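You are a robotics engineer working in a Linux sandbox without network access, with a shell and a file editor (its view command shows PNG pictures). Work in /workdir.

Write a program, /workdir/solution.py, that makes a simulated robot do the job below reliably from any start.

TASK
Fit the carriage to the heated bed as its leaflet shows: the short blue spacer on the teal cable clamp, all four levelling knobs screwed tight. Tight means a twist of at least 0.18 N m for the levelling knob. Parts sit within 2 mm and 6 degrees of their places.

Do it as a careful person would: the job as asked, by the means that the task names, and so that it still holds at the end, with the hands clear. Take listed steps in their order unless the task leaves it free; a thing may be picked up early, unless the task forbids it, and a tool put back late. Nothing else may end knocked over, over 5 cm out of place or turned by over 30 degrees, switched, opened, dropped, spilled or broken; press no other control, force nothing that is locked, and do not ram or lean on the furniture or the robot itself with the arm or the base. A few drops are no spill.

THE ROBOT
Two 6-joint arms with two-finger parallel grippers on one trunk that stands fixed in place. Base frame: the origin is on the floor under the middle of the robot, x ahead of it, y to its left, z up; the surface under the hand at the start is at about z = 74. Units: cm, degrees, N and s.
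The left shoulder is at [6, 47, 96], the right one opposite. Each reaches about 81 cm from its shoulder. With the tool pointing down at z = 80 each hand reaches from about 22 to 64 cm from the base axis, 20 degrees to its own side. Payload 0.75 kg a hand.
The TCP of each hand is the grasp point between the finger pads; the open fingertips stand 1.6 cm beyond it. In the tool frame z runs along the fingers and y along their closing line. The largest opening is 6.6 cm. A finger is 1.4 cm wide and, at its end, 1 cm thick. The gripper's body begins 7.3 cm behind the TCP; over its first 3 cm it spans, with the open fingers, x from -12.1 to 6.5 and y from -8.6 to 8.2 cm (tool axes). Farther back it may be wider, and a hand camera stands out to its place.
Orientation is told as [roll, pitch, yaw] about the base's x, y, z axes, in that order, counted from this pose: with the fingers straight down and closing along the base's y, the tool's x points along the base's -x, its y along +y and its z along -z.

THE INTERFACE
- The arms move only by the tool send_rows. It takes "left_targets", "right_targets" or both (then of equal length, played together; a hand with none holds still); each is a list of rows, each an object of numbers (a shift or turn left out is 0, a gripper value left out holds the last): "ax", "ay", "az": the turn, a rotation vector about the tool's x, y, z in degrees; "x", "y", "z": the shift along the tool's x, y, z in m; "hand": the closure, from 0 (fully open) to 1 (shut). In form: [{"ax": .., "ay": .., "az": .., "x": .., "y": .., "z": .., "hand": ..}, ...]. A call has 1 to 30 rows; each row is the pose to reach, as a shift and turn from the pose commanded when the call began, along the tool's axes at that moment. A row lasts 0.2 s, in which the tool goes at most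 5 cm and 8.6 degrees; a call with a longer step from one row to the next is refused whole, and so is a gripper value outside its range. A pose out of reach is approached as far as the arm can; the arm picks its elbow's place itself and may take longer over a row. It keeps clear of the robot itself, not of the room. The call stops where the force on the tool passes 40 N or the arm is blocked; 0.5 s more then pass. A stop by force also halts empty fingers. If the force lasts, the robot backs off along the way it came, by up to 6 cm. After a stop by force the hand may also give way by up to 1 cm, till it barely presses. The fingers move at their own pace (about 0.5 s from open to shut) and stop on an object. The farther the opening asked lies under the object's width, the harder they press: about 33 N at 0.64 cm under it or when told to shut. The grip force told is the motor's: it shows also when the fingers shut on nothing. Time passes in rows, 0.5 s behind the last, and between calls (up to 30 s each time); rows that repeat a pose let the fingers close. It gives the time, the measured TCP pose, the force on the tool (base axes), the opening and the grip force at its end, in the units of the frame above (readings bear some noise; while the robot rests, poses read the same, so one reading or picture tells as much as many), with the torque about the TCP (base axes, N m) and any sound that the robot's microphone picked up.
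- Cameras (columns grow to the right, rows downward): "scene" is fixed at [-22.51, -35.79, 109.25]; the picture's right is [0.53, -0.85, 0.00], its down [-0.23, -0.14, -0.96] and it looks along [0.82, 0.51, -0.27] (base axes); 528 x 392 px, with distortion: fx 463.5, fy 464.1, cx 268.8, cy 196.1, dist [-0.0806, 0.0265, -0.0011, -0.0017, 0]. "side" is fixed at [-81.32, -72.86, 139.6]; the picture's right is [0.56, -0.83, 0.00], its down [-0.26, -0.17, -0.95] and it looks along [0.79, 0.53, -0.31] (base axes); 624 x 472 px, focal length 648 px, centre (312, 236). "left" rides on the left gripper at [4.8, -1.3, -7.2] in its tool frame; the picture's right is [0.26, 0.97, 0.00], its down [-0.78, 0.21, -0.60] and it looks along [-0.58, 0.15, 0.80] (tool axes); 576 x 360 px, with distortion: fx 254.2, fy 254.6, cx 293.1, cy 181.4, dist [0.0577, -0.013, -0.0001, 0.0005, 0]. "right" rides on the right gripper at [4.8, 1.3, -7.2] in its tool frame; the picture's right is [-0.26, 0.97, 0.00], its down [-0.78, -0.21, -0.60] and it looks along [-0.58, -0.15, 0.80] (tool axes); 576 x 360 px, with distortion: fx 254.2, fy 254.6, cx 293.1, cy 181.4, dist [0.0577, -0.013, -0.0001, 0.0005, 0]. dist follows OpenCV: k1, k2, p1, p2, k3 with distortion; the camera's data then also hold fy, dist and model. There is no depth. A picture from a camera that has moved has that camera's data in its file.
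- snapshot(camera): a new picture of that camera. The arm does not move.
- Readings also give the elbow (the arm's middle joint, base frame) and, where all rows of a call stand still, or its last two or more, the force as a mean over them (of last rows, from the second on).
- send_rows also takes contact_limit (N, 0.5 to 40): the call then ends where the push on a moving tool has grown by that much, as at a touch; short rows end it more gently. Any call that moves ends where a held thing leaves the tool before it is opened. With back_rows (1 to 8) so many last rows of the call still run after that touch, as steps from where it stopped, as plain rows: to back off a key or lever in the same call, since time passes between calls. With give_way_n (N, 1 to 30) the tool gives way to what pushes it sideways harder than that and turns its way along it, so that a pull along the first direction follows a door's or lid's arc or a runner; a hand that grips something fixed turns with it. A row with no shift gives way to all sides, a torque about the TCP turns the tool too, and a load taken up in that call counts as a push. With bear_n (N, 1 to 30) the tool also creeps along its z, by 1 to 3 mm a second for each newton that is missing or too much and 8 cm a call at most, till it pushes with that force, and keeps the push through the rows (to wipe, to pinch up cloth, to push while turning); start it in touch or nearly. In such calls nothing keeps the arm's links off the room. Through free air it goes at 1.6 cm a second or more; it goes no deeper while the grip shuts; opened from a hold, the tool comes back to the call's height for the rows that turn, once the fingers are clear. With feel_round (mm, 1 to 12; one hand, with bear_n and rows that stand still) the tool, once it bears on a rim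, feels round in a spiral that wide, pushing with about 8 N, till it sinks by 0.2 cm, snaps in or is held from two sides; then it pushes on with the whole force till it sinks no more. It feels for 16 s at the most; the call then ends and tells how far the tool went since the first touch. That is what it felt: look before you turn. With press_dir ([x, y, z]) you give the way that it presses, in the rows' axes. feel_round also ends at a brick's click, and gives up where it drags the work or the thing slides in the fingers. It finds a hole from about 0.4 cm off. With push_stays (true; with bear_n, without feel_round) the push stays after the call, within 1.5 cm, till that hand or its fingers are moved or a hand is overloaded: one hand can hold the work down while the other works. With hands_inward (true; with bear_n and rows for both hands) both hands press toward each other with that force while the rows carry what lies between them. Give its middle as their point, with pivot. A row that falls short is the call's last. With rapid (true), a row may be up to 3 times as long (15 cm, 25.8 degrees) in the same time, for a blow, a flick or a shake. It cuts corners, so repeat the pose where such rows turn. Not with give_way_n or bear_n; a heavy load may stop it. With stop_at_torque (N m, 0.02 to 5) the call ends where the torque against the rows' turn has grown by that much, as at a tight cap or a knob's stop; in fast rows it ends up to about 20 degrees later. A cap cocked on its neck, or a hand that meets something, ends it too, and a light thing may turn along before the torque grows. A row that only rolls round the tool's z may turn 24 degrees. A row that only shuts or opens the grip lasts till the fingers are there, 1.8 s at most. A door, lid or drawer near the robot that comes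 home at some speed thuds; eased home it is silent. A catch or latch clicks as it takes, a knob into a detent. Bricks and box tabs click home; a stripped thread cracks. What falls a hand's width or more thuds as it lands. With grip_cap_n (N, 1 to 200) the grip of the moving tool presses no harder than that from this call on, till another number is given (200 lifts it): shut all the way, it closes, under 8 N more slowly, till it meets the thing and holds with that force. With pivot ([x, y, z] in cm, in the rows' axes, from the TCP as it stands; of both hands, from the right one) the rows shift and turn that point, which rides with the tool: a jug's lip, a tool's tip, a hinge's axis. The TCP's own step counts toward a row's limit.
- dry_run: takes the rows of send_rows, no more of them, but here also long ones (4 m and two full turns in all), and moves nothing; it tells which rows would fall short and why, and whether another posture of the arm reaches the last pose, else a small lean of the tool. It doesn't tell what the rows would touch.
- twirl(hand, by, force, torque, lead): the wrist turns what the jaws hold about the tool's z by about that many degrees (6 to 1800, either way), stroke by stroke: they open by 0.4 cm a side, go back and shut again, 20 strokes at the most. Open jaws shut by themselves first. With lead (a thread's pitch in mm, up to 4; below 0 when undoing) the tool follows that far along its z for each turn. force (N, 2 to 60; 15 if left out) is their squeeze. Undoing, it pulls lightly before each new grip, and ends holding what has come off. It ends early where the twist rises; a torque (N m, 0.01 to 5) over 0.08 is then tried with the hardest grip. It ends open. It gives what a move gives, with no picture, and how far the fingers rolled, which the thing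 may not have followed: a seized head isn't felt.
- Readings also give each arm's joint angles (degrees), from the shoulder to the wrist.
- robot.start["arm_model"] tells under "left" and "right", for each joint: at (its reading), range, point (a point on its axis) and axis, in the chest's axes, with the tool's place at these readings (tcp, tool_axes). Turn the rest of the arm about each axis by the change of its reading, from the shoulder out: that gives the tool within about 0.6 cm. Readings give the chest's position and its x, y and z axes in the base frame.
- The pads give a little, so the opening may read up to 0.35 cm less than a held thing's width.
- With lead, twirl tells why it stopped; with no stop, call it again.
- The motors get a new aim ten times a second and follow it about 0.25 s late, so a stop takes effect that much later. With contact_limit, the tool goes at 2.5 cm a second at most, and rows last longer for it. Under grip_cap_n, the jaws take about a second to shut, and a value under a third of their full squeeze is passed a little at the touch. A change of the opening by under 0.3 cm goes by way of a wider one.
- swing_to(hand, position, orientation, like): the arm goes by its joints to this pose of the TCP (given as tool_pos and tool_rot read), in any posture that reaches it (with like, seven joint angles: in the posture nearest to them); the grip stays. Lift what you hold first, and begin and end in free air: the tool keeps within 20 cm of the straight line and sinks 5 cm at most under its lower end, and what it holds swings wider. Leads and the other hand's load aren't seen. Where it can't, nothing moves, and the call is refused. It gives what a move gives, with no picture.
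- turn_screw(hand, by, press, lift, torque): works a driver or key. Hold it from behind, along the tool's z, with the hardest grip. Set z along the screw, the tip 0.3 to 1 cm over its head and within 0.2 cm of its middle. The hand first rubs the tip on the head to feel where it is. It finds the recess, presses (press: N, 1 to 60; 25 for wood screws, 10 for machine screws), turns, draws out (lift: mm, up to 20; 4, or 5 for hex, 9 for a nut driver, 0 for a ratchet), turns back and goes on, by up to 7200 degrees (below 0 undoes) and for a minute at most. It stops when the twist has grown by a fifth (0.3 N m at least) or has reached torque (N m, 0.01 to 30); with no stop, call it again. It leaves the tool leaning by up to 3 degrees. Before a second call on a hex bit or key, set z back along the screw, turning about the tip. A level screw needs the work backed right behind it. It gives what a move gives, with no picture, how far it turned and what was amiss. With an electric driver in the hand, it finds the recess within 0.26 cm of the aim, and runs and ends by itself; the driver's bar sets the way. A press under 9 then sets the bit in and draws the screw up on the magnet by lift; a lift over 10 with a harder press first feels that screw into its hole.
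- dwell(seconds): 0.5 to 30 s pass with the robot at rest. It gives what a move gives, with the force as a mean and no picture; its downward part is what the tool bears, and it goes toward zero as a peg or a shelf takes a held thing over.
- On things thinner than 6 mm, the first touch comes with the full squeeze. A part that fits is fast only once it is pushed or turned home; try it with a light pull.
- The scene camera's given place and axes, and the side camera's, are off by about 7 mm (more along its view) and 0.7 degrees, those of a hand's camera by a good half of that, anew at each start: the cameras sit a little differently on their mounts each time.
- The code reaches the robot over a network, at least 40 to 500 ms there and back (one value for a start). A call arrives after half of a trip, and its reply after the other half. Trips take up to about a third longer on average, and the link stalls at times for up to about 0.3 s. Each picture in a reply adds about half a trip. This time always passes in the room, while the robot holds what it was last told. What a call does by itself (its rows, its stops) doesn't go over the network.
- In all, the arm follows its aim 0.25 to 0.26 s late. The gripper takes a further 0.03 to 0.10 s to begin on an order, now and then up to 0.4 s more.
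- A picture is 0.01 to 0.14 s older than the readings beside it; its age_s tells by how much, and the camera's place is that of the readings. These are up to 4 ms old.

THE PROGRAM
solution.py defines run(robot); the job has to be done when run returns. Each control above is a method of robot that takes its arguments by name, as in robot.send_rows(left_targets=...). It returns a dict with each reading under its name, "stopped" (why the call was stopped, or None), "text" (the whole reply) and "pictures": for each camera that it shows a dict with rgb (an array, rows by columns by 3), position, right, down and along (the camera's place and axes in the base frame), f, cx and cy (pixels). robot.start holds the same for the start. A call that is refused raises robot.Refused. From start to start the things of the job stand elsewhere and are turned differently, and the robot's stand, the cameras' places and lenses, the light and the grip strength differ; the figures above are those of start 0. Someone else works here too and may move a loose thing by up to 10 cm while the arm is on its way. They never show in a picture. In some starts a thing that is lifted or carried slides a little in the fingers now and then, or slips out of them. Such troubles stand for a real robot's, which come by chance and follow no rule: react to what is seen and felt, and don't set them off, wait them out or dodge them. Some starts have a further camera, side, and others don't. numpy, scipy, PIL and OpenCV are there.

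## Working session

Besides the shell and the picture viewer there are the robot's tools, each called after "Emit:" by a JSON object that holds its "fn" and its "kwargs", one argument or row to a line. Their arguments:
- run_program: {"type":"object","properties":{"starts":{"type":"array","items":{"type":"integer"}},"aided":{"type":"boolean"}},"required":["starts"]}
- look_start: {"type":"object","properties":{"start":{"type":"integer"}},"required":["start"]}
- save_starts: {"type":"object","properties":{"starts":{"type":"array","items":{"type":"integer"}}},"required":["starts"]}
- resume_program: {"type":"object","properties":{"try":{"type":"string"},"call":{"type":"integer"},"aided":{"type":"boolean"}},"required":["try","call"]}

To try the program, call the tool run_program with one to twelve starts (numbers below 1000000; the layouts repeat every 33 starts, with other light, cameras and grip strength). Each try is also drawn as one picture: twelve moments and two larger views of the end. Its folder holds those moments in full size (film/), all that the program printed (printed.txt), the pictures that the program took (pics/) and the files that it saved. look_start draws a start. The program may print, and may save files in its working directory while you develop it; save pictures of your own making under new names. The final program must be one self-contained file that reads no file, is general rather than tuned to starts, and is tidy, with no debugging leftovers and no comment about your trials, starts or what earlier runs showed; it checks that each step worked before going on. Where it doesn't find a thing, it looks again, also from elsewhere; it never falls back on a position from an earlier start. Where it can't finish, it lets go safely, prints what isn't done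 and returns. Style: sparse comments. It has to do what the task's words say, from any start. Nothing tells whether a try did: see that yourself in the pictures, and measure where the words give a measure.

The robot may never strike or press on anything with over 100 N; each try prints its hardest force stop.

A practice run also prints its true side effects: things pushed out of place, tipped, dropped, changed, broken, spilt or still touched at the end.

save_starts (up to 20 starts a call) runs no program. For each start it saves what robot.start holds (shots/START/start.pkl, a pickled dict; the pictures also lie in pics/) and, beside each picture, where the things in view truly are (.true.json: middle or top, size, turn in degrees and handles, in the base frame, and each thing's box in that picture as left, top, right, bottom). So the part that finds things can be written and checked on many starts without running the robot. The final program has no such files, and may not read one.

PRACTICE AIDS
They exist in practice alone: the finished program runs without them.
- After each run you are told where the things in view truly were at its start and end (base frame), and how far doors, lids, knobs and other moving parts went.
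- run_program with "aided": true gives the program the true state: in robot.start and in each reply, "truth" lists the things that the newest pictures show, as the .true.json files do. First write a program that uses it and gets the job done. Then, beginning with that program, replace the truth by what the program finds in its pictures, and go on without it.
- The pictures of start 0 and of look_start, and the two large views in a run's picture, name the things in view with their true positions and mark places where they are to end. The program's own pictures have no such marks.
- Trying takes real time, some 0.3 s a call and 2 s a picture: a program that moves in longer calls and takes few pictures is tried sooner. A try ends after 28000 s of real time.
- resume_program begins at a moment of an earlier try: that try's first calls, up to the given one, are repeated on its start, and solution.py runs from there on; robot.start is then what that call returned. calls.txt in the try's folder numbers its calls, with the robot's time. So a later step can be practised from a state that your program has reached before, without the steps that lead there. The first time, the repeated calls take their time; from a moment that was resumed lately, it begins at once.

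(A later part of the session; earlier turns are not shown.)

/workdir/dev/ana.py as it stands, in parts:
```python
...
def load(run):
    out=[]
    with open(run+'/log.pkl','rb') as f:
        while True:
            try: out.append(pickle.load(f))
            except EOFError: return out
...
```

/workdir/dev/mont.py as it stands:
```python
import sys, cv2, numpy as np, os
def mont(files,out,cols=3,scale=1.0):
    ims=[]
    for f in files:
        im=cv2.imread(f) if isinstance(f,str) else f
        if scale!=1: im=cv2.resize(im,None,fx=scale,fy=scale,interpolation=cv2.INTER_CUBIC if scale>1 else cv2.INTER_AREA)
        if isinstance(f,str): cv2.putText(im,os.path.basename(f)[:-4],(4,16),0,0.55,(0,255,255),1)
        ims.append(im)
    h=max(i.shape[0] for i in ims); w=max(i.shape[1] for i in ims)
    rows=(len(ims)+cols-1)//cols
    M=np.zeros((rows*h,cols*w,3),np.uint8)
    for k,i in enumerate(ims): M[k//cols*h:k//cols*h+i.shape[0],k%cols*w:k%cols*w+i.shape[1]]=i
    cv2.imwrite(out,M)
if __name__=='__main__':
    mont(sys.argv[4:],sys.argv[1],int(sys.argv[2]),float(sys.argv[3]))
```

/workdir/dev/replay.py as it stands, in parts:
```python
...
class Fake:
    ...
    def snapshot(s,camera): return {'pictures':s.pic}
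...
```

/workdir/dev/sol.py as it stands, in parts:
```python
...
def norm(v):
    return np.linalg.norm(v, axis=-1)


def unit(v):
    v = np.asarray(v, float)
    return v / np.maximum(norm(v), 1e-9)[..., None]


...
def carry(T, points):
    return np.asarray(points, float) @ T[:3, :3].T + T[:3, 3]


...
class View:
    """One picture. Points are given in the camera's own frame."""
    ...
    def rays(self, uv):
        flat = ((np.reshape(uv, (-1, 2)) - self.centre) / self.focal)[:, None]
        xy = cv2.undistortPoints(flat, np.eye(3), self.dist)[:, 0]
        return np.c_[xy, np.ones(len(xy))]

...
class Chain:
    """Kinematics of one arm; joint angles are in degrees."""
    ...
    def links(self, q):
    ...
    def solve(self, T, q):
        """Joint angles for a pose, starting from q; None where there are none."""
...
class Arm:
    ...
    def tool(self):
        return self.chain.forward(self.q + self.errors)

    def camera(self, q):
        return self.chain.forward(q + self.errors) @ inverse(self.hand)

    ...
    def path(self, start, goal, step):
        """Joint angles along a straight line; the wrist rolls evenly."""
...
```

View /workdir/tmp/o.png

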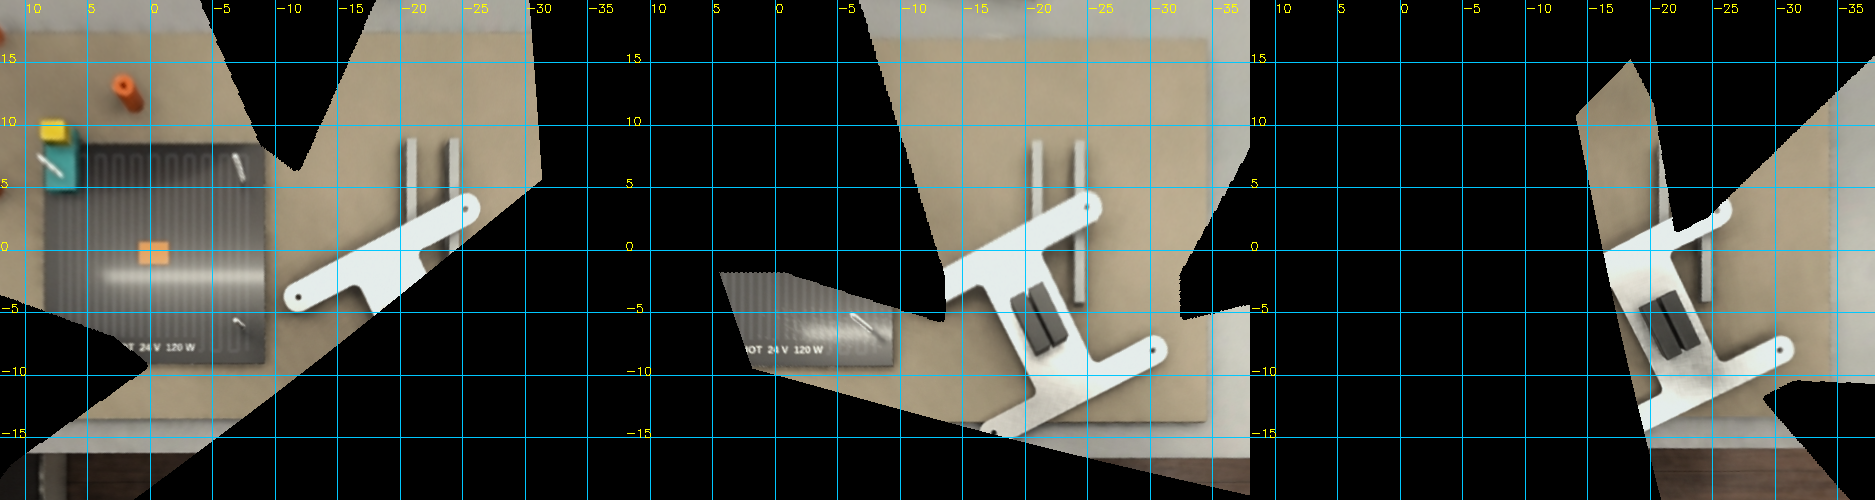

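View /workdir/tmp/lay.png

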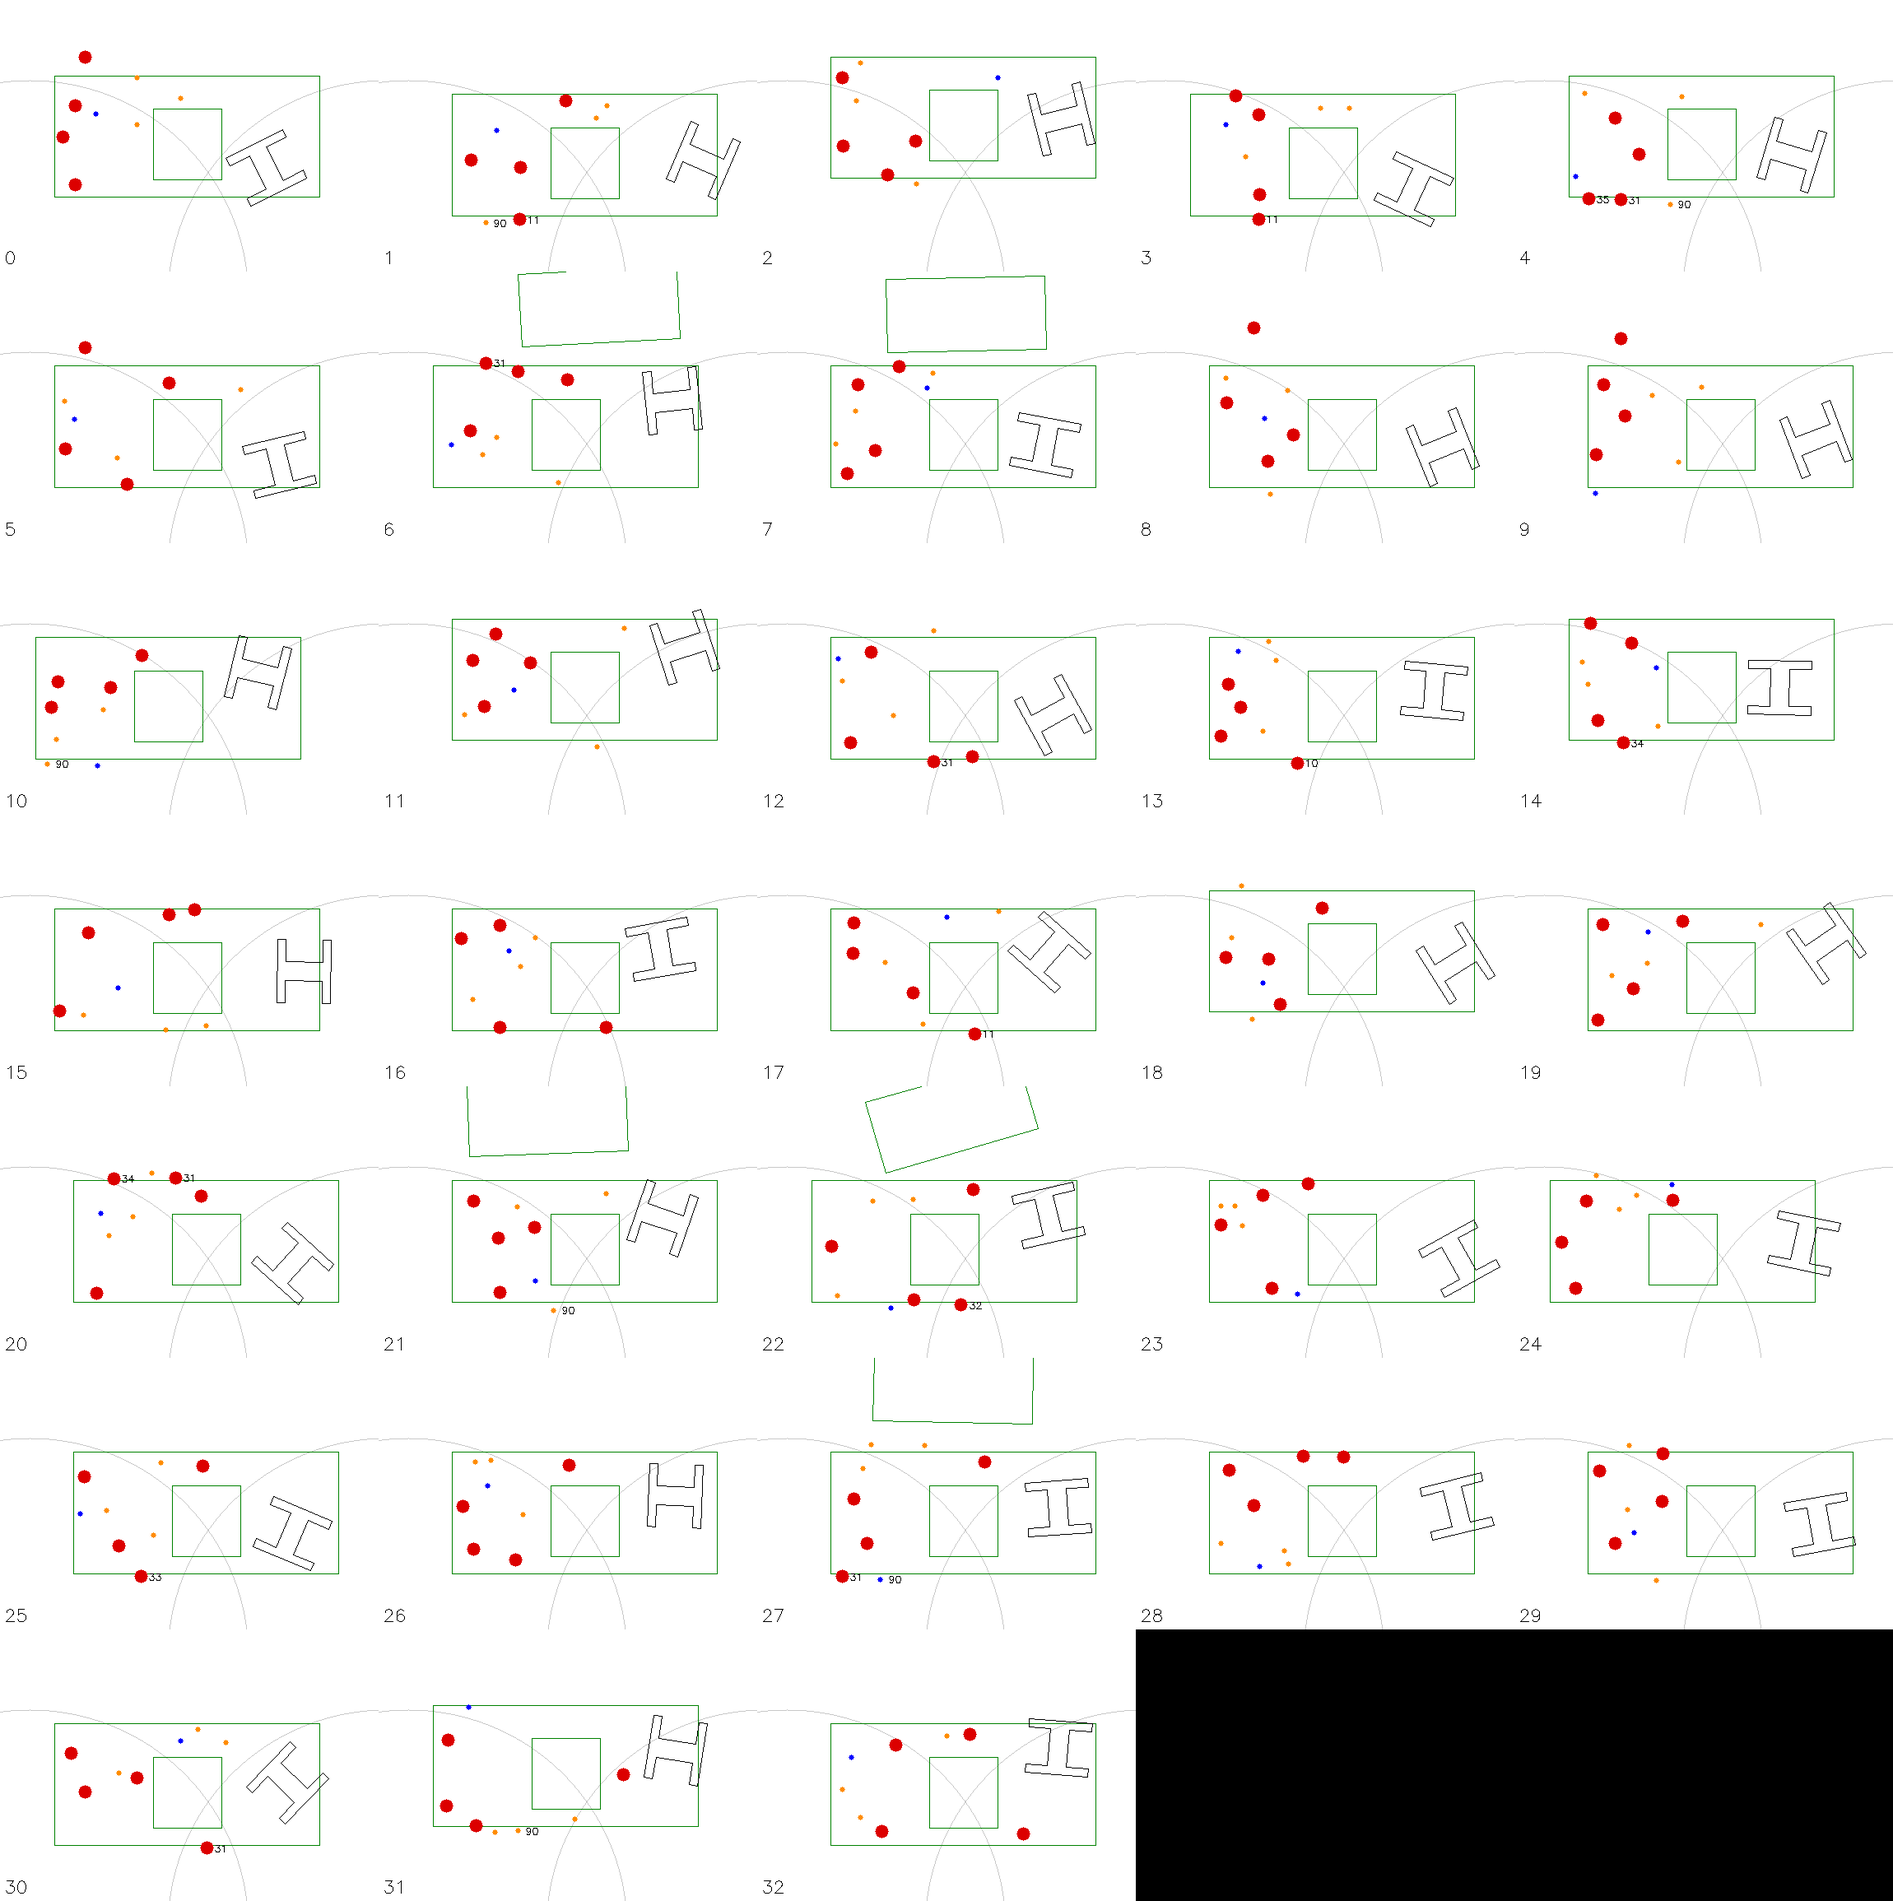

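```bash
cd /workdir; grep -n "" runs/013_start0/calls.txt | tail -6; python3 - <<'EOF'
import json,glob
for s in range(33):
    for f in glob.glob(f'shots/{s}/pics/*.true.json'):
        T=json.load(open(f))['things']
        for t in T:
            if 'leaflet' in t['name']: print(s,t)
EOF
cat > dev/exp8.py <<'EOF'
def run(robot):
    def p(tag,r):
        tr=''
        print(tag,r['left_tool_pos'],r['left_joint angles'][6],'F',r['left_contact_force'],'T',r['left_wrist_torque'][2],r['left_finger_gap'],r['stopped'],[x for x in r['text'].split('\n') if not x.startswith(('left_','right_','chest','t:')) and 'allow a turn' not in x],[(t['name'][:4],t['centre'],t['yaw']) for t in r.get('truth',[]) if t['name']=='heated bed' or (t['name']=='levelling knob' and t['centre'][1]<20)])
    p('start',robot.start); robot.snapshot(camera='scene')
    p('press',robot.send_rows(left_targets=[dict(z=.003),dict(z=.006),dict(z=.006)]))
    p('fast',robot.send_rows(left_targets=[dict(az=20*k) for k in range(1,7)]))
    for k in range(24):
        r=robot.send_rows(left_targets=[dict(az=4),dict(az=8),dict(az=8)]); p(120+8*k+8,r)
        if abs(r['left_wrist_torque'][2])>1.3: break
EOF
cp dev/exp8.py solution.py
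```

```text
78:78 173.3 s send_rows
79:79 174.6 s send_rows
80:80 178.6 s send_rows
81:81 180.4 s send_rows
82:82 183.4 s send_rows
83:83 183.8 s snapshot
6 {'name': 'heated bed leaflet', 'centre': [75.8, -3.3, 87.3], 'size': [42.0, 19.3, 26.5], 'yaw': -87.0, 'tilt': 0, 'foot_top_z': [74.0, 100.5], 'box': [387, 126, 598, 328]}
6 {'name': 'heated bed leaflet', 'centre': [75.8, -3.3, 87.3], 'size': [42.0, 19.3, 26.5], 'yaw': -87.0, 'tilt': 0, 'foot_top_z': [74.0, 100.5], 'box': [367, 77, 539, 315]}
6 {'name': 'heated bed leaflet', 'centre': [75.8, -3.3, 87.3], 'size': [42.0, 19.3, 26.5], 'yaw': -87.0, 'tilt': 0, 'foot_top_z': [74.0, 100.5], 'box': [223, 228, 509, 368]}
6 {'name': 'heated bed leaflet', 'centre': [75.8, -3.3, 87.3], 'size': [42.0, 19.3, 26.5], 'yaw': -87.0, 'tilt': 0, 'foot_top_z': [74.0, 100.5], 'box': [-9, 208, 242, 370]}
7 {'name': 'heated bed leaflet', 'centre': [73.7, -0.2, 87.3], 'size': [42.0, 19.3, 26.5], 'yaw': -89.0, 'tilt': 0, 'foot_top_z': [74.0, 100.5], 'box': [422, 46, 624, 362]}
7 {'name': 'heated bed leaflet', 'centre': [73.7, -0.2, 87.3], 'size': [42.0, 19.3, 26.5], 'yaw': -89.0, 'tilt': 0, 'foot_top_z': [74.0, 100.5], 'box': [322, 158, 540, 401]}
7 {'name': 'heated bed leaflet', 'centre': [73.7, -0.2, 87.3], 'size': [42.0, 19.3, 26.5], 'yaw': -89.0, 'tilt': 0, 'foot_top_z': [74.0, 100.5], 'box': [266, 195, 576, 370]}
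7 {'name': 'heated bed leaflet', 'centre': [73.7, -0.2, 87.3], 'size': [42.0, 19.3, 26.5], 'yaw': -89.0, 'tilt': 0, 'foot_top_z': [74.0, 100.5], 'box': [14, 185, 237, 370]}
21 {'name': 'heated bed leaflet', 'centre': [76.8, 10.3, 87.3], 'size': [42.0, 19.3, 26.5], 'yaw': -88.0, 'tilt': 0, 'foot_top_z': [74.0, 100.5], 'box': [311, 103, 470, 277]}
21 {'name': 'heated bed leaflet', 'centre': [76.8, 10.3, 87.3], 'size': [42.0, 19.3, 26.5], 'yaw': -88.0, 'tilt': 0, 'foot_top_z': [74.0, 100.5], 'box': [357, 66, 508, 272]}
21 {'name': 'heated bed leaflet', 'centre': [76.8, 10.3, 87.3], 'size': [42.0, 19.3, 26.5], 'yaw': -88.0, 'tilt': 0, 'foot_top_z': [74.0, 100.5], 'box': [344, 211, 597, 370]}
21 {'name': 'heated bed leaflet', 'centre': [76.8, 10.3, 87.3], 'size': [42.0, 19.3, 26.5], 'yaw': -88.0, 'tilt': 0, 'foot_top_z': [74.0, 100.5], 'box': [49, 203, 318, 369]}
22 {'name': 'heated bed leaflet', 'centre': [77.2, 3.5, 87.3], 'size': [42.0, 19.3, 26.5], 'yaw': -74.0, 'tilt': 0, 'foot_top_z': [74.0, 100.5], 'box': [386, 128, 624, 350]}
22 {'name': 'heated bed leaflet', 'centre': [77.2, 3.5, 87.3], 'size': [42.0, 19.3, 26.5], 'yaw': -74.0, 'tilt': 0, 'foot_top_z': [74.0, 100.5], 'box': [307, 91, 433, 224]}
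22 {'name': 'heated bed leaflet', 'centre': [77.2, 3.5, 87.3], 'size': [42.0, 19.3, 26.5], 'yaw': -74.0, 'tilt': 0, 'foot_top_z': [74.0, 100.5], 'box': [243, 224, 505, 368]}
22 {'name': 'heated bed leaflet', 'centre': [77.2, 3.5, 87.3], 'size': [42.0, 19.3, 26.5], 'yaw': -74.0, 'tilt': 0, 'foot_top_z': [74.0, 100.5], 'box': [-8, 198, 258, 370]}
27 {'name': 'heated bed leaflet', 'centre': [77.6, 3.2, 87.3], 'size': [42.0, 19.3, 26.5], 'yaw': -91.0, 'tilt': 0, 'foot_top_z': [74.0, 100.5], 'box': [375, 108, 624, 357]}
27 {'name': 'heated bed leaflet', 'centre': [77.6, 3.2, 87.3], 'size': [42.0, 19.3, 26.5], 'yaw': -91.0, 'tilt': 0, 'foot_top_z': [74.0, 100.5], 'box': [252, -9, 469, 184]}
27 {'name': 'heated bed leaflet', 'centre': [77.6, 3.2, 87.3], 'size': [42.0, 19.3, 26.5], 'yaw': -91.0, 'tilt': 0, 'foot_top_z': [74.0, 100.5], 'box': [252, 248, 508, 368]}
27 {'name': 'heated bed leaflet', 'centre': [77.6, 3.2, 87.3], 'size': [42.0, 19.3, 26.5], 'yaw': -91.0, 'tilt': 0, 'foot_top_z': [74.0, 100.5], 'box': [-9, 150, 192, 370]}
```

Emit:
{"fn": "resume_program", "kwargs": {
  "try": "013_start0",
  "call": 81,
  "aided": true
}}

```text
start 0: the program ran to its end; ended at 219 s after 27 calls; force stops 0; side effects: hb knob3 is still touched; picture: runs/014_start0/film.png
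truly, at the start (base frame, cm): tall spacer middle [64.5, 18.8, 75.7], turned 18.0 degrees; tall spacer middle [59.0, 7.3, 75.7], turned 90.0 degrees; tall spacer middle [52.0, 18.9, 75.7], turned 91.0 degrees; short spacer middle [55.0, 29.6, 75.4], turned -34.0 degrees; bed carriage middle [40.6, -15.4, 76.7], turned 117.0 degrees; levelling knob middle [48.8, 38.3, 75.5], turned 53.0 degrees; levelling knob middle [57.0, 35.1, 75.5], turned -138.0 degrees; levelling knob middle [70.0, 32.5, 74.8], turned -86.0 degrees; levelling knob middle [36.2, 35.1, 75.5], turned -125.0 degrees; heated bed middle [46.9, 5.5, 76.5], turned -90.0 degrees; heated bed kit board middle [49.0, 5.5, 74.9], turned -90.0 degrees
truly, at the end (base frame, cm): tall spacer middle [64.5, 18.8, 75.7], turned 18.0 degrees; tall spacer middle [63.1, 14.2, 75.7], turned -130.0 degrees; tall spacer middle [39.0, 12.9, 76.2], turned 104.0 degrees; short spacer middle [55.0, 29.6, 75.4], turned -34.0 degrees; bed carriage middle [40.6, -15.4, 76.7], turned 117.0 degrees; levelling knob middle [48.8, 38.3, 75.5], turned 53.0 degrees; levelling knob middle [57.0, 35.1, 75.5], turned -139.0 degrees; levelling knob middle [38.9, 12.9, 78.2], turned -123.0 degrees; heated bed middle [46.9, 7.4, 76.5], turned -76.0 degrees; heated bed kit board middle [49.0, 5.5, 74.9], turned -90.0 degrees; heated bed leaflet middle [82.8, 3.5, 87.3], turned -102.0 degrees
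12.7, 76.5], -41.0)]
184 [40.27, 12.38, 78.45] -17.8 F [-4.5, 2.8, 5.3] T 0.22 3.7 None [] [('leve', [40.1, 12.6, 78.2], -75.0), ('heat', [49.8, 12.7, 76.5], -41.0)]
192 [40.27, 12.38, 78.45] -25.5 F [-5.0, 2.5, 7.3] T 0.29 3.7 None [] [('leve', [40.1, 12.6, 78.2], -82.0), ('heat', [49.8, 12.7, 76.5], -41.0)]
200 [40.26, 12.38, 78.45] -32.4 F [-3.6, 0.9, 7.6] T 0.49 3.7 None [] [('leve', [40.1, 12.6, 78.2], -89.0), ('heat', [49.8, 12.7, 76.5], -41.0)]
208 [40.26, 12.35, 78.43] -39.3 F [-2.8, -0.6, 6.3] T 0.88 3.69 None [] [('leve', [40.2, 12.6, 78.2], -94.0), ('heat', [49.8, 12.0, 76.5], -45.0)]
216 [40.28, 12.12, 78.43] -48.0 F [2.5, -5.2, 6.6] T 0.68 3.7 None [] [('leve', [40.2, 12.3, 78.2], -101.0), ('heat', [49.6, 10.4, 76.5], -53.0)]
224 [40.19, 12.15, 78.43] -55.9 F [2.7, -4.2, 8.2] T 0.71 3.7 None [] [('leve', [40.1, 12.4, 78.2], -109.0), ('heat', [49.2, 9.2, 76.5], -61.0)]
232 [40.28, 12.3, 78.42] -63.7 F [2.1, -3.5, 6.9] T 0.81 3.77 None [] [('leve', [40.2, 12.4, 78.2], -112.0), ('heat', [49.1, 8.8, 76.5], -64.0)]
240 [40.31, 12.39, 78.38] -72.5 F [3.1, -4.2, 6.7] T 0.65 3.78 None [] [('leve', [40.2, 12.5, 78.2], -113.0), ('heat', [49.1, 8.7, 76.5], -64.0)]
248 [40.37, 12.5, 78.37] -81.2 F [0.2, -1.0, 4.6] T 0.38 3.75 None [] [('leve', [40.2, 12.5, 78.2], -113.0), ('heat', [49.1, 8.7, 76.5], -65.0)]
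256 [40.44, 12.56, 78.34] -87.7 F [-4.3, 3.8, 3.3] T 0.72 3.66 None [] [('leve', [40.2, 12.5, 78.2], -113.0), ('heat', [49.1, 8.7, 76.5], -65.0)]
264 [40.4, 12.51, 78.34] -96.1 F [-2.0, 1.6, 4.9] T 0.66 3.66 None [] [('leve', [40.2, 12.4, 78.2], -121.0), ('heat', [48.4, 7.5, 76.5], -72.0)]
272 [40.59, 12.64, 78.35] -104.1 F [-1.6, 2.6, 3.6] T 0.72 3.73 None [] [('leve', [40.1, 12.5, 78.2], -121.0), ('heat', [48.4, 7.5, 76.5], -73.0)]
280 [40.82, 12.71, 78.35] -113.5 F [5.0, -2.4, 3.5] T 0.39 3.73 None [] [('leve', [40.1, 12.5, 78.2], -122.0), ('heat', [48.2, 7.4, 76.5], -74.0)]
288 [40.87, 12.75, 78.34] -120.7 F [1.2, 2.3, 2.8] T 0.52 3.66 None [] [('leve', [39.9, 12.6, 78.2], -123.0), ('heat', [48.0, 7.3, 76.5], -75.0)]
296 [40.9, 12.75, 78.34] -128.4 F [-0.8, 3.9, 2.9] T 0.69 3.66 None [] [('leve', [39.7, 12.6, 78.2], -125.0), ('heat', [47.6, 7.1, 76.5], -77.0)]
304 [40.95, 12.62, 78.34] -138.3 F [1.3, 2.2, 2.8] T 0.2 3.35 None [] [('leve', [39.4, 12.7, 78.2], -125.0), ('heat', [47.3, 7.2, 76.5], -77.0)]
312 [40.76, 12.51, 78.34] -147.2 F [5.8, -2.9, 4.0] T -0.13 2.97 None [] [('leve', [38.9, 12.9, 78.2], -123.0), ('heat', [46.9, 7.4, 76.5], -76.0)]
```

```bash
cd /workdir; cut -c1-250 runs/014_start0/printed.txt
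```

```text
start [40.16, 12.59, 78.51] 165.1 F [2.5, -3.5, 5.4] T 0.01 3.7 None [] [('leve', [40.1, 12.5, 78.3], 108.0), ('heat', [49.8, 12.7, 76.5], -41.0)]
press [40.17, 12.59, 78.5] 165.1 F [0.2, -0.3, 10.9] T 0.04 3.7 None [] [('leve', [40.1, 12.5, 78.3], 108.0), ('heat', [49.8, 12.7, 76.5], -41.0)]
fast [40.34, 12.49, 78.48] 45.9 F [-1.7, -1.0, 5.9] T -0.05 3.7 None [] [('leve', [40.1, 12.6, 78.3], -11.0), ('heat', [49.8, 12.7, 76.5], -41.0)]
128 [40.34, 12.47, 78.48] 37.7 F [-2.4, 1.2, 5.8] T 0.09 3.7 None [] [('leve', [40.1, 12.6, 78.3], -19.0), ('heat', [49.8, 12.7, 76.5], -41.0)]
136 [40.34, 12.46, 78.47] 29.7 F [-0.6, -0.2, 6.2] T 0.12 3.7 None [] [('leve', [40.1, 12.6, 78.3], -27.0), ('heat', [49.8, 12.7, 76.5], -41.0)]
144 [40.34, 12.44, 78.47] 21.9 F [-1.6, -0.2, 6.4] T 0.08 3.7 None [] [('leve', [40.1, 12.6, 78.2], -35.0), ('heat', [49.8, 12.7, 76.5], -41.0)]
152 [40.31, 12.43, 78.46] 13.6 F [-3.6, 1.3, 6.0] T 0.08 3.7 None [] [('leve', [40.1, 12.6, 78.2], -43.0), ('heat', [49.8, 12.7, 76.5], -41.0)]
160 [40.3, 12.41, 78.45] 5.7 F [-3.3, 1.3, 5.3] T 0.13 3.7 None [] [('leve', [40.1, 12.6, 78.2], -51.0), ('heat', [49.8, 12.7, 76.5], -41.0)]
168 [40.29, 12.4, 78.45] -2.4 F [-2.4, 1.9, 6.0] T 0.07 3.7 None [] [('leve', [40.1, 12.6, 78.2], -59.0), ('heat', [49.8, 12.7, 76.5], -41.0)]
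176 [40.28, 12.39, 78.45] -9.9 F [-2.5, 0.0, 7.8] T 0.16 3.7 None [] [('leve', [40.1, 12.6, 78.2], -67.0), ('heat', [49.8, 12.7, 76.5], -41.0)]
184 [40.27, 12.38, 78.45] -17.8 F [-4.5, 2.8, 5.3] T 0.22 3.7 None [] [('leve', [40.1, 12.6, 78.2], -75.0), ('heat', [49.8, 12.7, 76.5], -41.0)]
192 [40.27, 12.38, 78.45] -25.5 F [-5.0, 2.5, 7.3] T 0.29 3.7 None [] [('leve', [40.1, 12.6, 78.2], -82.0), ('heat', [49.8, 12.7, 76.5], -41.0)]
200 [40.26, 12.38, 78.45] -32.4 F [-3.6, 0.9, 7.6] T 0.49 3.7 None [] [('leve', [40.1, 12.6, 78.2], -89.0), ('heat', [49.8, 12.7, 76.5], -41.0)]
208 [40.26, 12.35, 78.43] -39.3 F [-2.8, -0.6, 6.3] T 0.88 3.69 None [] [('leve', [40.2, 12.6, 78.2], -94.0), ('heat', [49.8, 12.0, 76.5], -45.0)]
216 [40.28, 12.12, 78.43] -48.0 F [2.5, -5.2, 6.6] T 0.68 3.7 None [] [('leve', [40.2, 12.3, 78.2], -101.0), ('heat', [49.6, 10.4, 76.5], -53.0)]
224 [40.19, 12.15, 78.43] -55.9 F [2.7, -4.2, 8.2] T 0.71 3.7 None [] [('leve', [40.1, 12.4, 78.2], -109.0), ('heat', [49.2, 9.2, 76.5], -61.0)]
232 [40.28, 12.3, 78.42] -63.7 F [2.1, -3.5, 6.9] T 0.81 3.77 None [] [('leve', [40.2, 12.4, 78.2], -112.0), ('heat', [49.1, 8.8, 76.5], -64.0)]
240 [40.31, 12.39, 78.38] -72.5 F [3.1, -4.2, 6.7] T 0.65 3.78 None [] [('leve', [40.2, 12.5, 78.2], -113.0), ('heat', [49.1, 8.7, 76.5], -64.0)]
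248 [40.37, 12.5, 78.37] -81.2 F [0.2, -1.0, 4.6] T 0.38 3.75 None [] [('leve', [40.2, 12.5, 78.2], -113.0), ('heat', [49.1, 8.7, 76.5], -65.0)]
256 [40.44, 12.56, 78.34] -87.7 F [-4.3, 3.8, 3.3] T 0.72 3.66 None [] [('leve', [40.2, 12.5, 78.2], -113.0), ('heat', [49.1, 8.7, 76.5], -65.0)]
264 [40.4, 12.51, 78.34] -96.1 F [-2.0, 1.6, 4.9] T 0.66 3.66 None [] [('leve', [40.2, 12.4, 78.2], -121.0), ('heat', [48.4, 7.5, 76.5], -72.0)]
272 [40.59, 12.64, 78.35] -104.1 F [-1.6, 2.6, 3.6] T 0.72 3.73 None [] [('leve', [40.1, 12.5, 78.2], -121.0), ('heat', [48.4, 7.5, 76.5], -73.0)]
280 [40.82, 12.71, 78.35] -113.5 F [5.0, -2.4, 3.5] T 0.39 3.73 None [] [('leve', [40.1, 12.5, 78.2], -122.0), ('heat', [48.2, 7.4, 76.5], -74.0)]
288 [40.87, 12.75, 78.34] -120.7 F [1.2, 2.3, 2.8] T 0.52 3.66 None [] [('leve', [39.9, 12.6, 78.2], -123.0), ('heat', [48.0, 7.3, 76.5], -75.0)]
296 [40.9, 12.75, 78.34] -128.4 F [-0.8, 3.9, 2.9] T 0.69 3.66 None [] [('leve', [39.7, 12.6, 78.2], -125.0), ('heat', [47.6, 7.1, 76.5], -77.0)]
304 [40.95, 12.62, 78.34] -138.3 F [1.3, 2.2, 2.8] T 0.2 3.35 None [] [('leve', [39.4, 12.7, 78.2], -125.0), ('heat', [47.3, 7.2, 76.5], -77.0)]
312 [40.76, 12.51, 78.34] -147.2 F [5.8, -2.9, 4.0] T -0.13 2.97 None [] [('leve', [38.9, 12.9, 78.2], -123.0), ('heat', [46.9, 7.4, 76.5], -76.0)]
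```

```bash
cd /workdir; ls tmp/*.png | head -40; python3 - <<'EOF'
import cv2,numpy as np
ims=[]
for s,c,b in ((7,'scene',(300,150,528,392)),(7,'side',(400,40,624,370)),(6,'side',(367,77,560,330))):
    import glob
    fs=glob.glob(f'shots/{s}/pics/*{c}.png'); print(fs)
for f in glob.glob('shots/7/pics/*.png')+glob.glob('shots/27/pics/*.png'):
    im=cv2.imread(f); ims.append(cv2.resize(im,None,fx=520/im.shape[0],fy=520/im.shape[0],interpolation=cv2.INTER_CUBIC))
ims=[cv2.copyMakeBorder(i,0,0,0,840-i.shape[1],0) for i in ims]
cv2.imwrite('tmp/o.png',np.vstack([np.hstack(ims[:2]),np.hstack(ims[2:4])]))
EOF
```

```text
tmp/lay.png
tmp/m.png
tmp/m_scene0.png
tmp/m_scene1.png
tmp/m_scene2.png
tmp/o.png
tmp/z.png
['shots/7/pics/000_scene.png']
['shots/7/pics/000_side.png']
['shots/6/pics/000_side.png']
```

View /workdir/tmp/o.png

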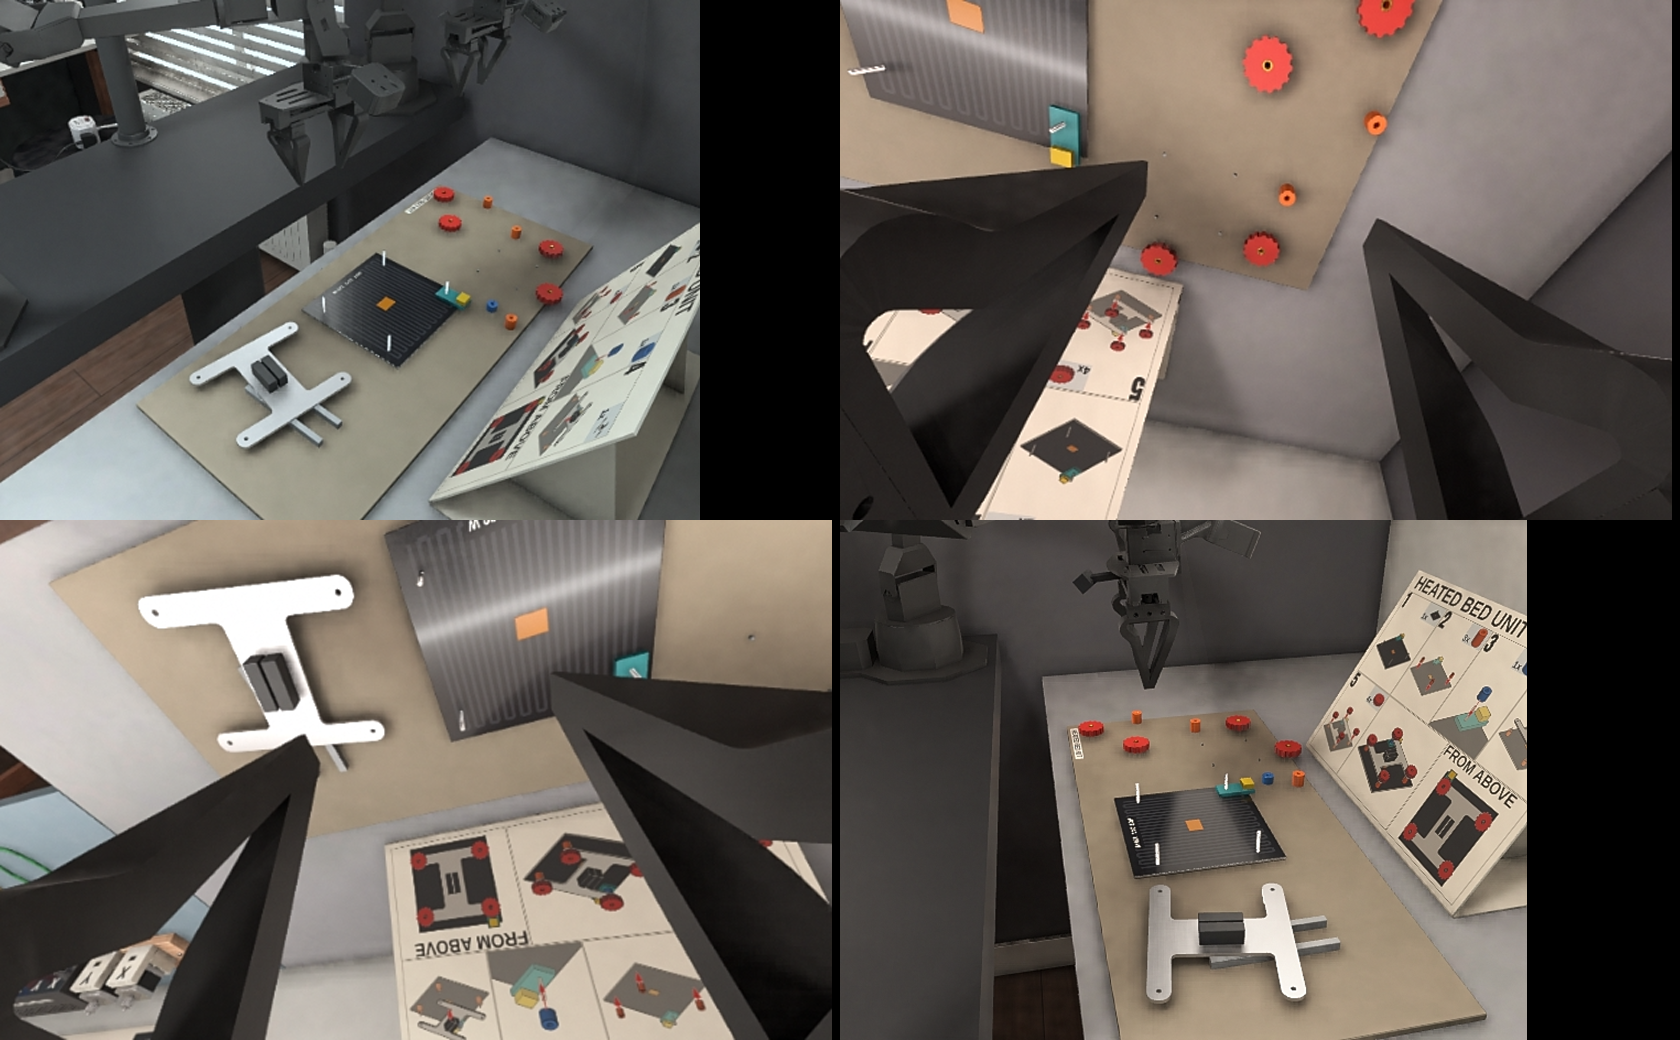

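```bash
cd /workdir; cat > tmp/st.py <<'EOF'
import sys; sys.path.insert(0,'/workdir/dev')
from replay import *
S=pickle.load(open('shots/7/start.pkl','rb')); sc,si=View(S['pictures']['scene']),View(S['pictures']['side'])
def plane(v,pts):
    r=v.rays(np.array(pts,float))@v.camera[:3,:3].T; n=unit(np.cross(r[0],r[1])); return n,n@v.camera[:3,3]
k1=392/520; k2=472/520
def line(a,b):
    n1,d1=plane(sc,np.array(a)*k1); n2,d2=plane(si,(np.array(b)-(840,520))*k2)
    for y in (0,30): print(np.linalg.solve([n1,n2,[0,1,0]],[d1,d2,y]))
print(sc.camera[:3,3],si.camera[:3,3])
line([(0,328),(440,100)],[(997,640),(985,1000)])
line([(10,500),(490,138)],[(1043,678),(1075,1030)])
c=Chain(S,'left'); print(c.points,c.low,c.high,c.tool[:3,3])
for q2 in (10,15,20,25,30,40):
    F=c.links(np.array([0,40,q2,0,60,0.])); print(q2,norm(carry(F[4],c.points[4])-c.shoulder),norm(carry(F[4],c.points[4])-(F[5]@c.tool)[:3,3]))
for s in range(33):
    S=pickle.load(open(f'shots/{s}/start.pkl','rb')); print(s,S['left_tool_pos'],S['right_tool_pos'],S['left_tool_rot'][2],S['right_tool_rot'][2],S['chest position'])
EOF
python3 tmp/st.py
```

```text
[ 80.52 -52.89 135.42] [ 24.51 -72.27 122.61]
[18.43  0.   87.07]
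[18.   30.   85.96]
[24.54  0.   71.2 ]
[24.71 30.   72.56]
[[  6.02  46.99  91.21]
 [  6.02  46.99  96.01]
 [ 14.42  41.27 124.86]
 [ 30.87  30.06 122.93]
 [ 39.1   24.45 121.96]
 [ 39.01  24.53 111.49]] [-175. -104.    2. -175. -105. -175.] [175.  70. 178. 175. 126. 175.] [ 38.93  24.6  101.99]
10 60.5912994884872 19.971286394788155
15 60.56152299603543 19.97128639478815
20 60.41647481157095 19.971286394788162
25 60.15643111924973 19.971286394788148
30 59.781887066377095 19.97128639478816
40 58.69236723310391 19.971286394788173
0 [34.08, 28.36, 107.47] [34.84, -6.23, 98.75] 0.0 0.2 [0.01, 0.02, 95.99]
1 [31.49, 16.27, 103.95] [33.31, -11.98, 102.3] 0.0 0.1 [0.01, -0.01, 96.0]
2 [35.21, 22.59, 102.2] [28.81, -3.65, 108.14] 0.0 0.0 [0.0, 0.0, 96.01]
3 [35.28, 22.38, 102.25] [28.66, -4.22, 102.62] -0.1 0.2 [-0.01, 0.01, 95.98]
4 [44.09, 29.74, 101.2] [28.14, -6.91, 103.86] -0.1 0.0 [0.0, -0.01, 96.0]
5 [36.34, 20.71, 102.75] [27.63, -8.66, 105.45] -0.1 0.1 [0.01, 0.01, 95.99]
6 [30.77, 17.56, 107.56] [35.11, -4.12, 95.48] 0.0 0.1 [0.01, -0.01, 96.0]
7 [38.89, 24.61, 101.97] [34.9, -5.6, 99.21] 0.0 0.1 [0.02, -0.01, 96.01]
8 [38.23, 32.83, 102.6] [28.64, -4.68, 105.54] 0.0 0.1 [-0.01, -0.01, 96.01]
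9 [36.07, 21.16, 101.53] [28.53, -5.2, 106.87] 0.0 0.1 [-0.0, -0.0, 95.99]
10 [34.73, 38.49, 107.57] [28.82, 2.77, 98.69] -0.1 0.1 [-0.0, -0.01, 96.02]
11 [37.74, 18.05, 98.63] [31.99, -15.14, 101.63] 0.0 0.1 [-0.0, -0.0, 96.0]
12 [35.17, 22.74, 103.65] [33.16, -12.4, 103.75] -0.1 0.1 [-0.01, -0.0, 96.0]
13 [38.7, 25.53, 102.34] [28.6, -4.83, 103.25] 0.0 0.2 [0.0, -0.0, 96.0]
14 [37.13, 40.71, 99.03] [28.91, 1.45, 98.73] 0.1 0.1 [0.03, 0.01, 96.0]
15 [32.51, 31.24, 104.75] [28.47, -5.4, 95.62] 0.0 0.0 [0.0, -0.01, 96.0]
16 [31.09, 32.2, 103.29] [35.29, -2.16, 97.48] -0.1 0.1 [-0.02, 0.0, 95.99]
17 [34.3, 24.04, 104.78] [28.07, -7.32, 108.53] 0.0 0.0 [-0.02, -0.02, 96.01]
18 [34.1, 24.23, 104.2] [35.18, -3.39, 95.49] -0.1 0.1 [-0.0, 0.01, 95.99]
19 [36.0, 21.33, 102.28] [33.67, -11.04, 103.58] 0.0 0.1 [-0.02, -0.0, 96.0]
20 [35.04, 22.9, 105.8] [35.04, -4.92, 100.68] 0.0 0.1 [-0.0, -0.0, 96.02]
21 [37.62, 18.19, 101.48] [33.6, -11.23, 103.51] -0.1 0.1 [0.0, -0.01, 96.01]
22 [32.83, 25.92, 104.79] [35.35, -0.68, 95.48] 0.0 0.1 [-0.01, 0.0, 96.01]
23 [47.05, 35.77, 99.27] [28.4, -5.78, 104.43] -0.1 0.1 [-0.02, 0.0, 96.0]
24 [33.28, 29.85, 107.11] [34.89, -5.94, 97.97] -0.1 0.1 [-0.0, -0.0, 96.02]
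25 [30.46, 18.14, 108.35] [34.16, -9.22, 103.4] 0.0 0.1 [-0.01, -0.0, 96.02]
26 [38.67, 28.07, 100.31] [28.4, -5.79, 104.7] -0.1 0.0 [0.0, -0.0, 96.01]
27 [36.3, 37.24, 104.31] [35.35, 0.09, 95.44] 0.1 0.1 [-0.01, -0.01, 95.99]
28 [35.93, 21.5, 103.83] [27.88, -8.05, 107.06] 0.0 0.0 [-0.01, 0.02, 96.0]
29 [32.92, 25.73, 104.14] [28.81, -3.81, 104.14] -0.1 0.1 [0.0, -0.01, 96.0]
30 [35.43, 22.26, 101.3] [28.15, -7.07, 104.88] -0.1 0.1 [-0.01, -0.0, 96.0]
31 [42.89, 34.34, 100.24] [35.36, -0.44, 95.48] -0.1 0.1 [-0.01, 0.0, 96.01]
32 [35.86, 21.59, 104.9] [27.84, -8.19, 108.21] 0.0 0.2 [0.0, -0.01, 96.0]
```

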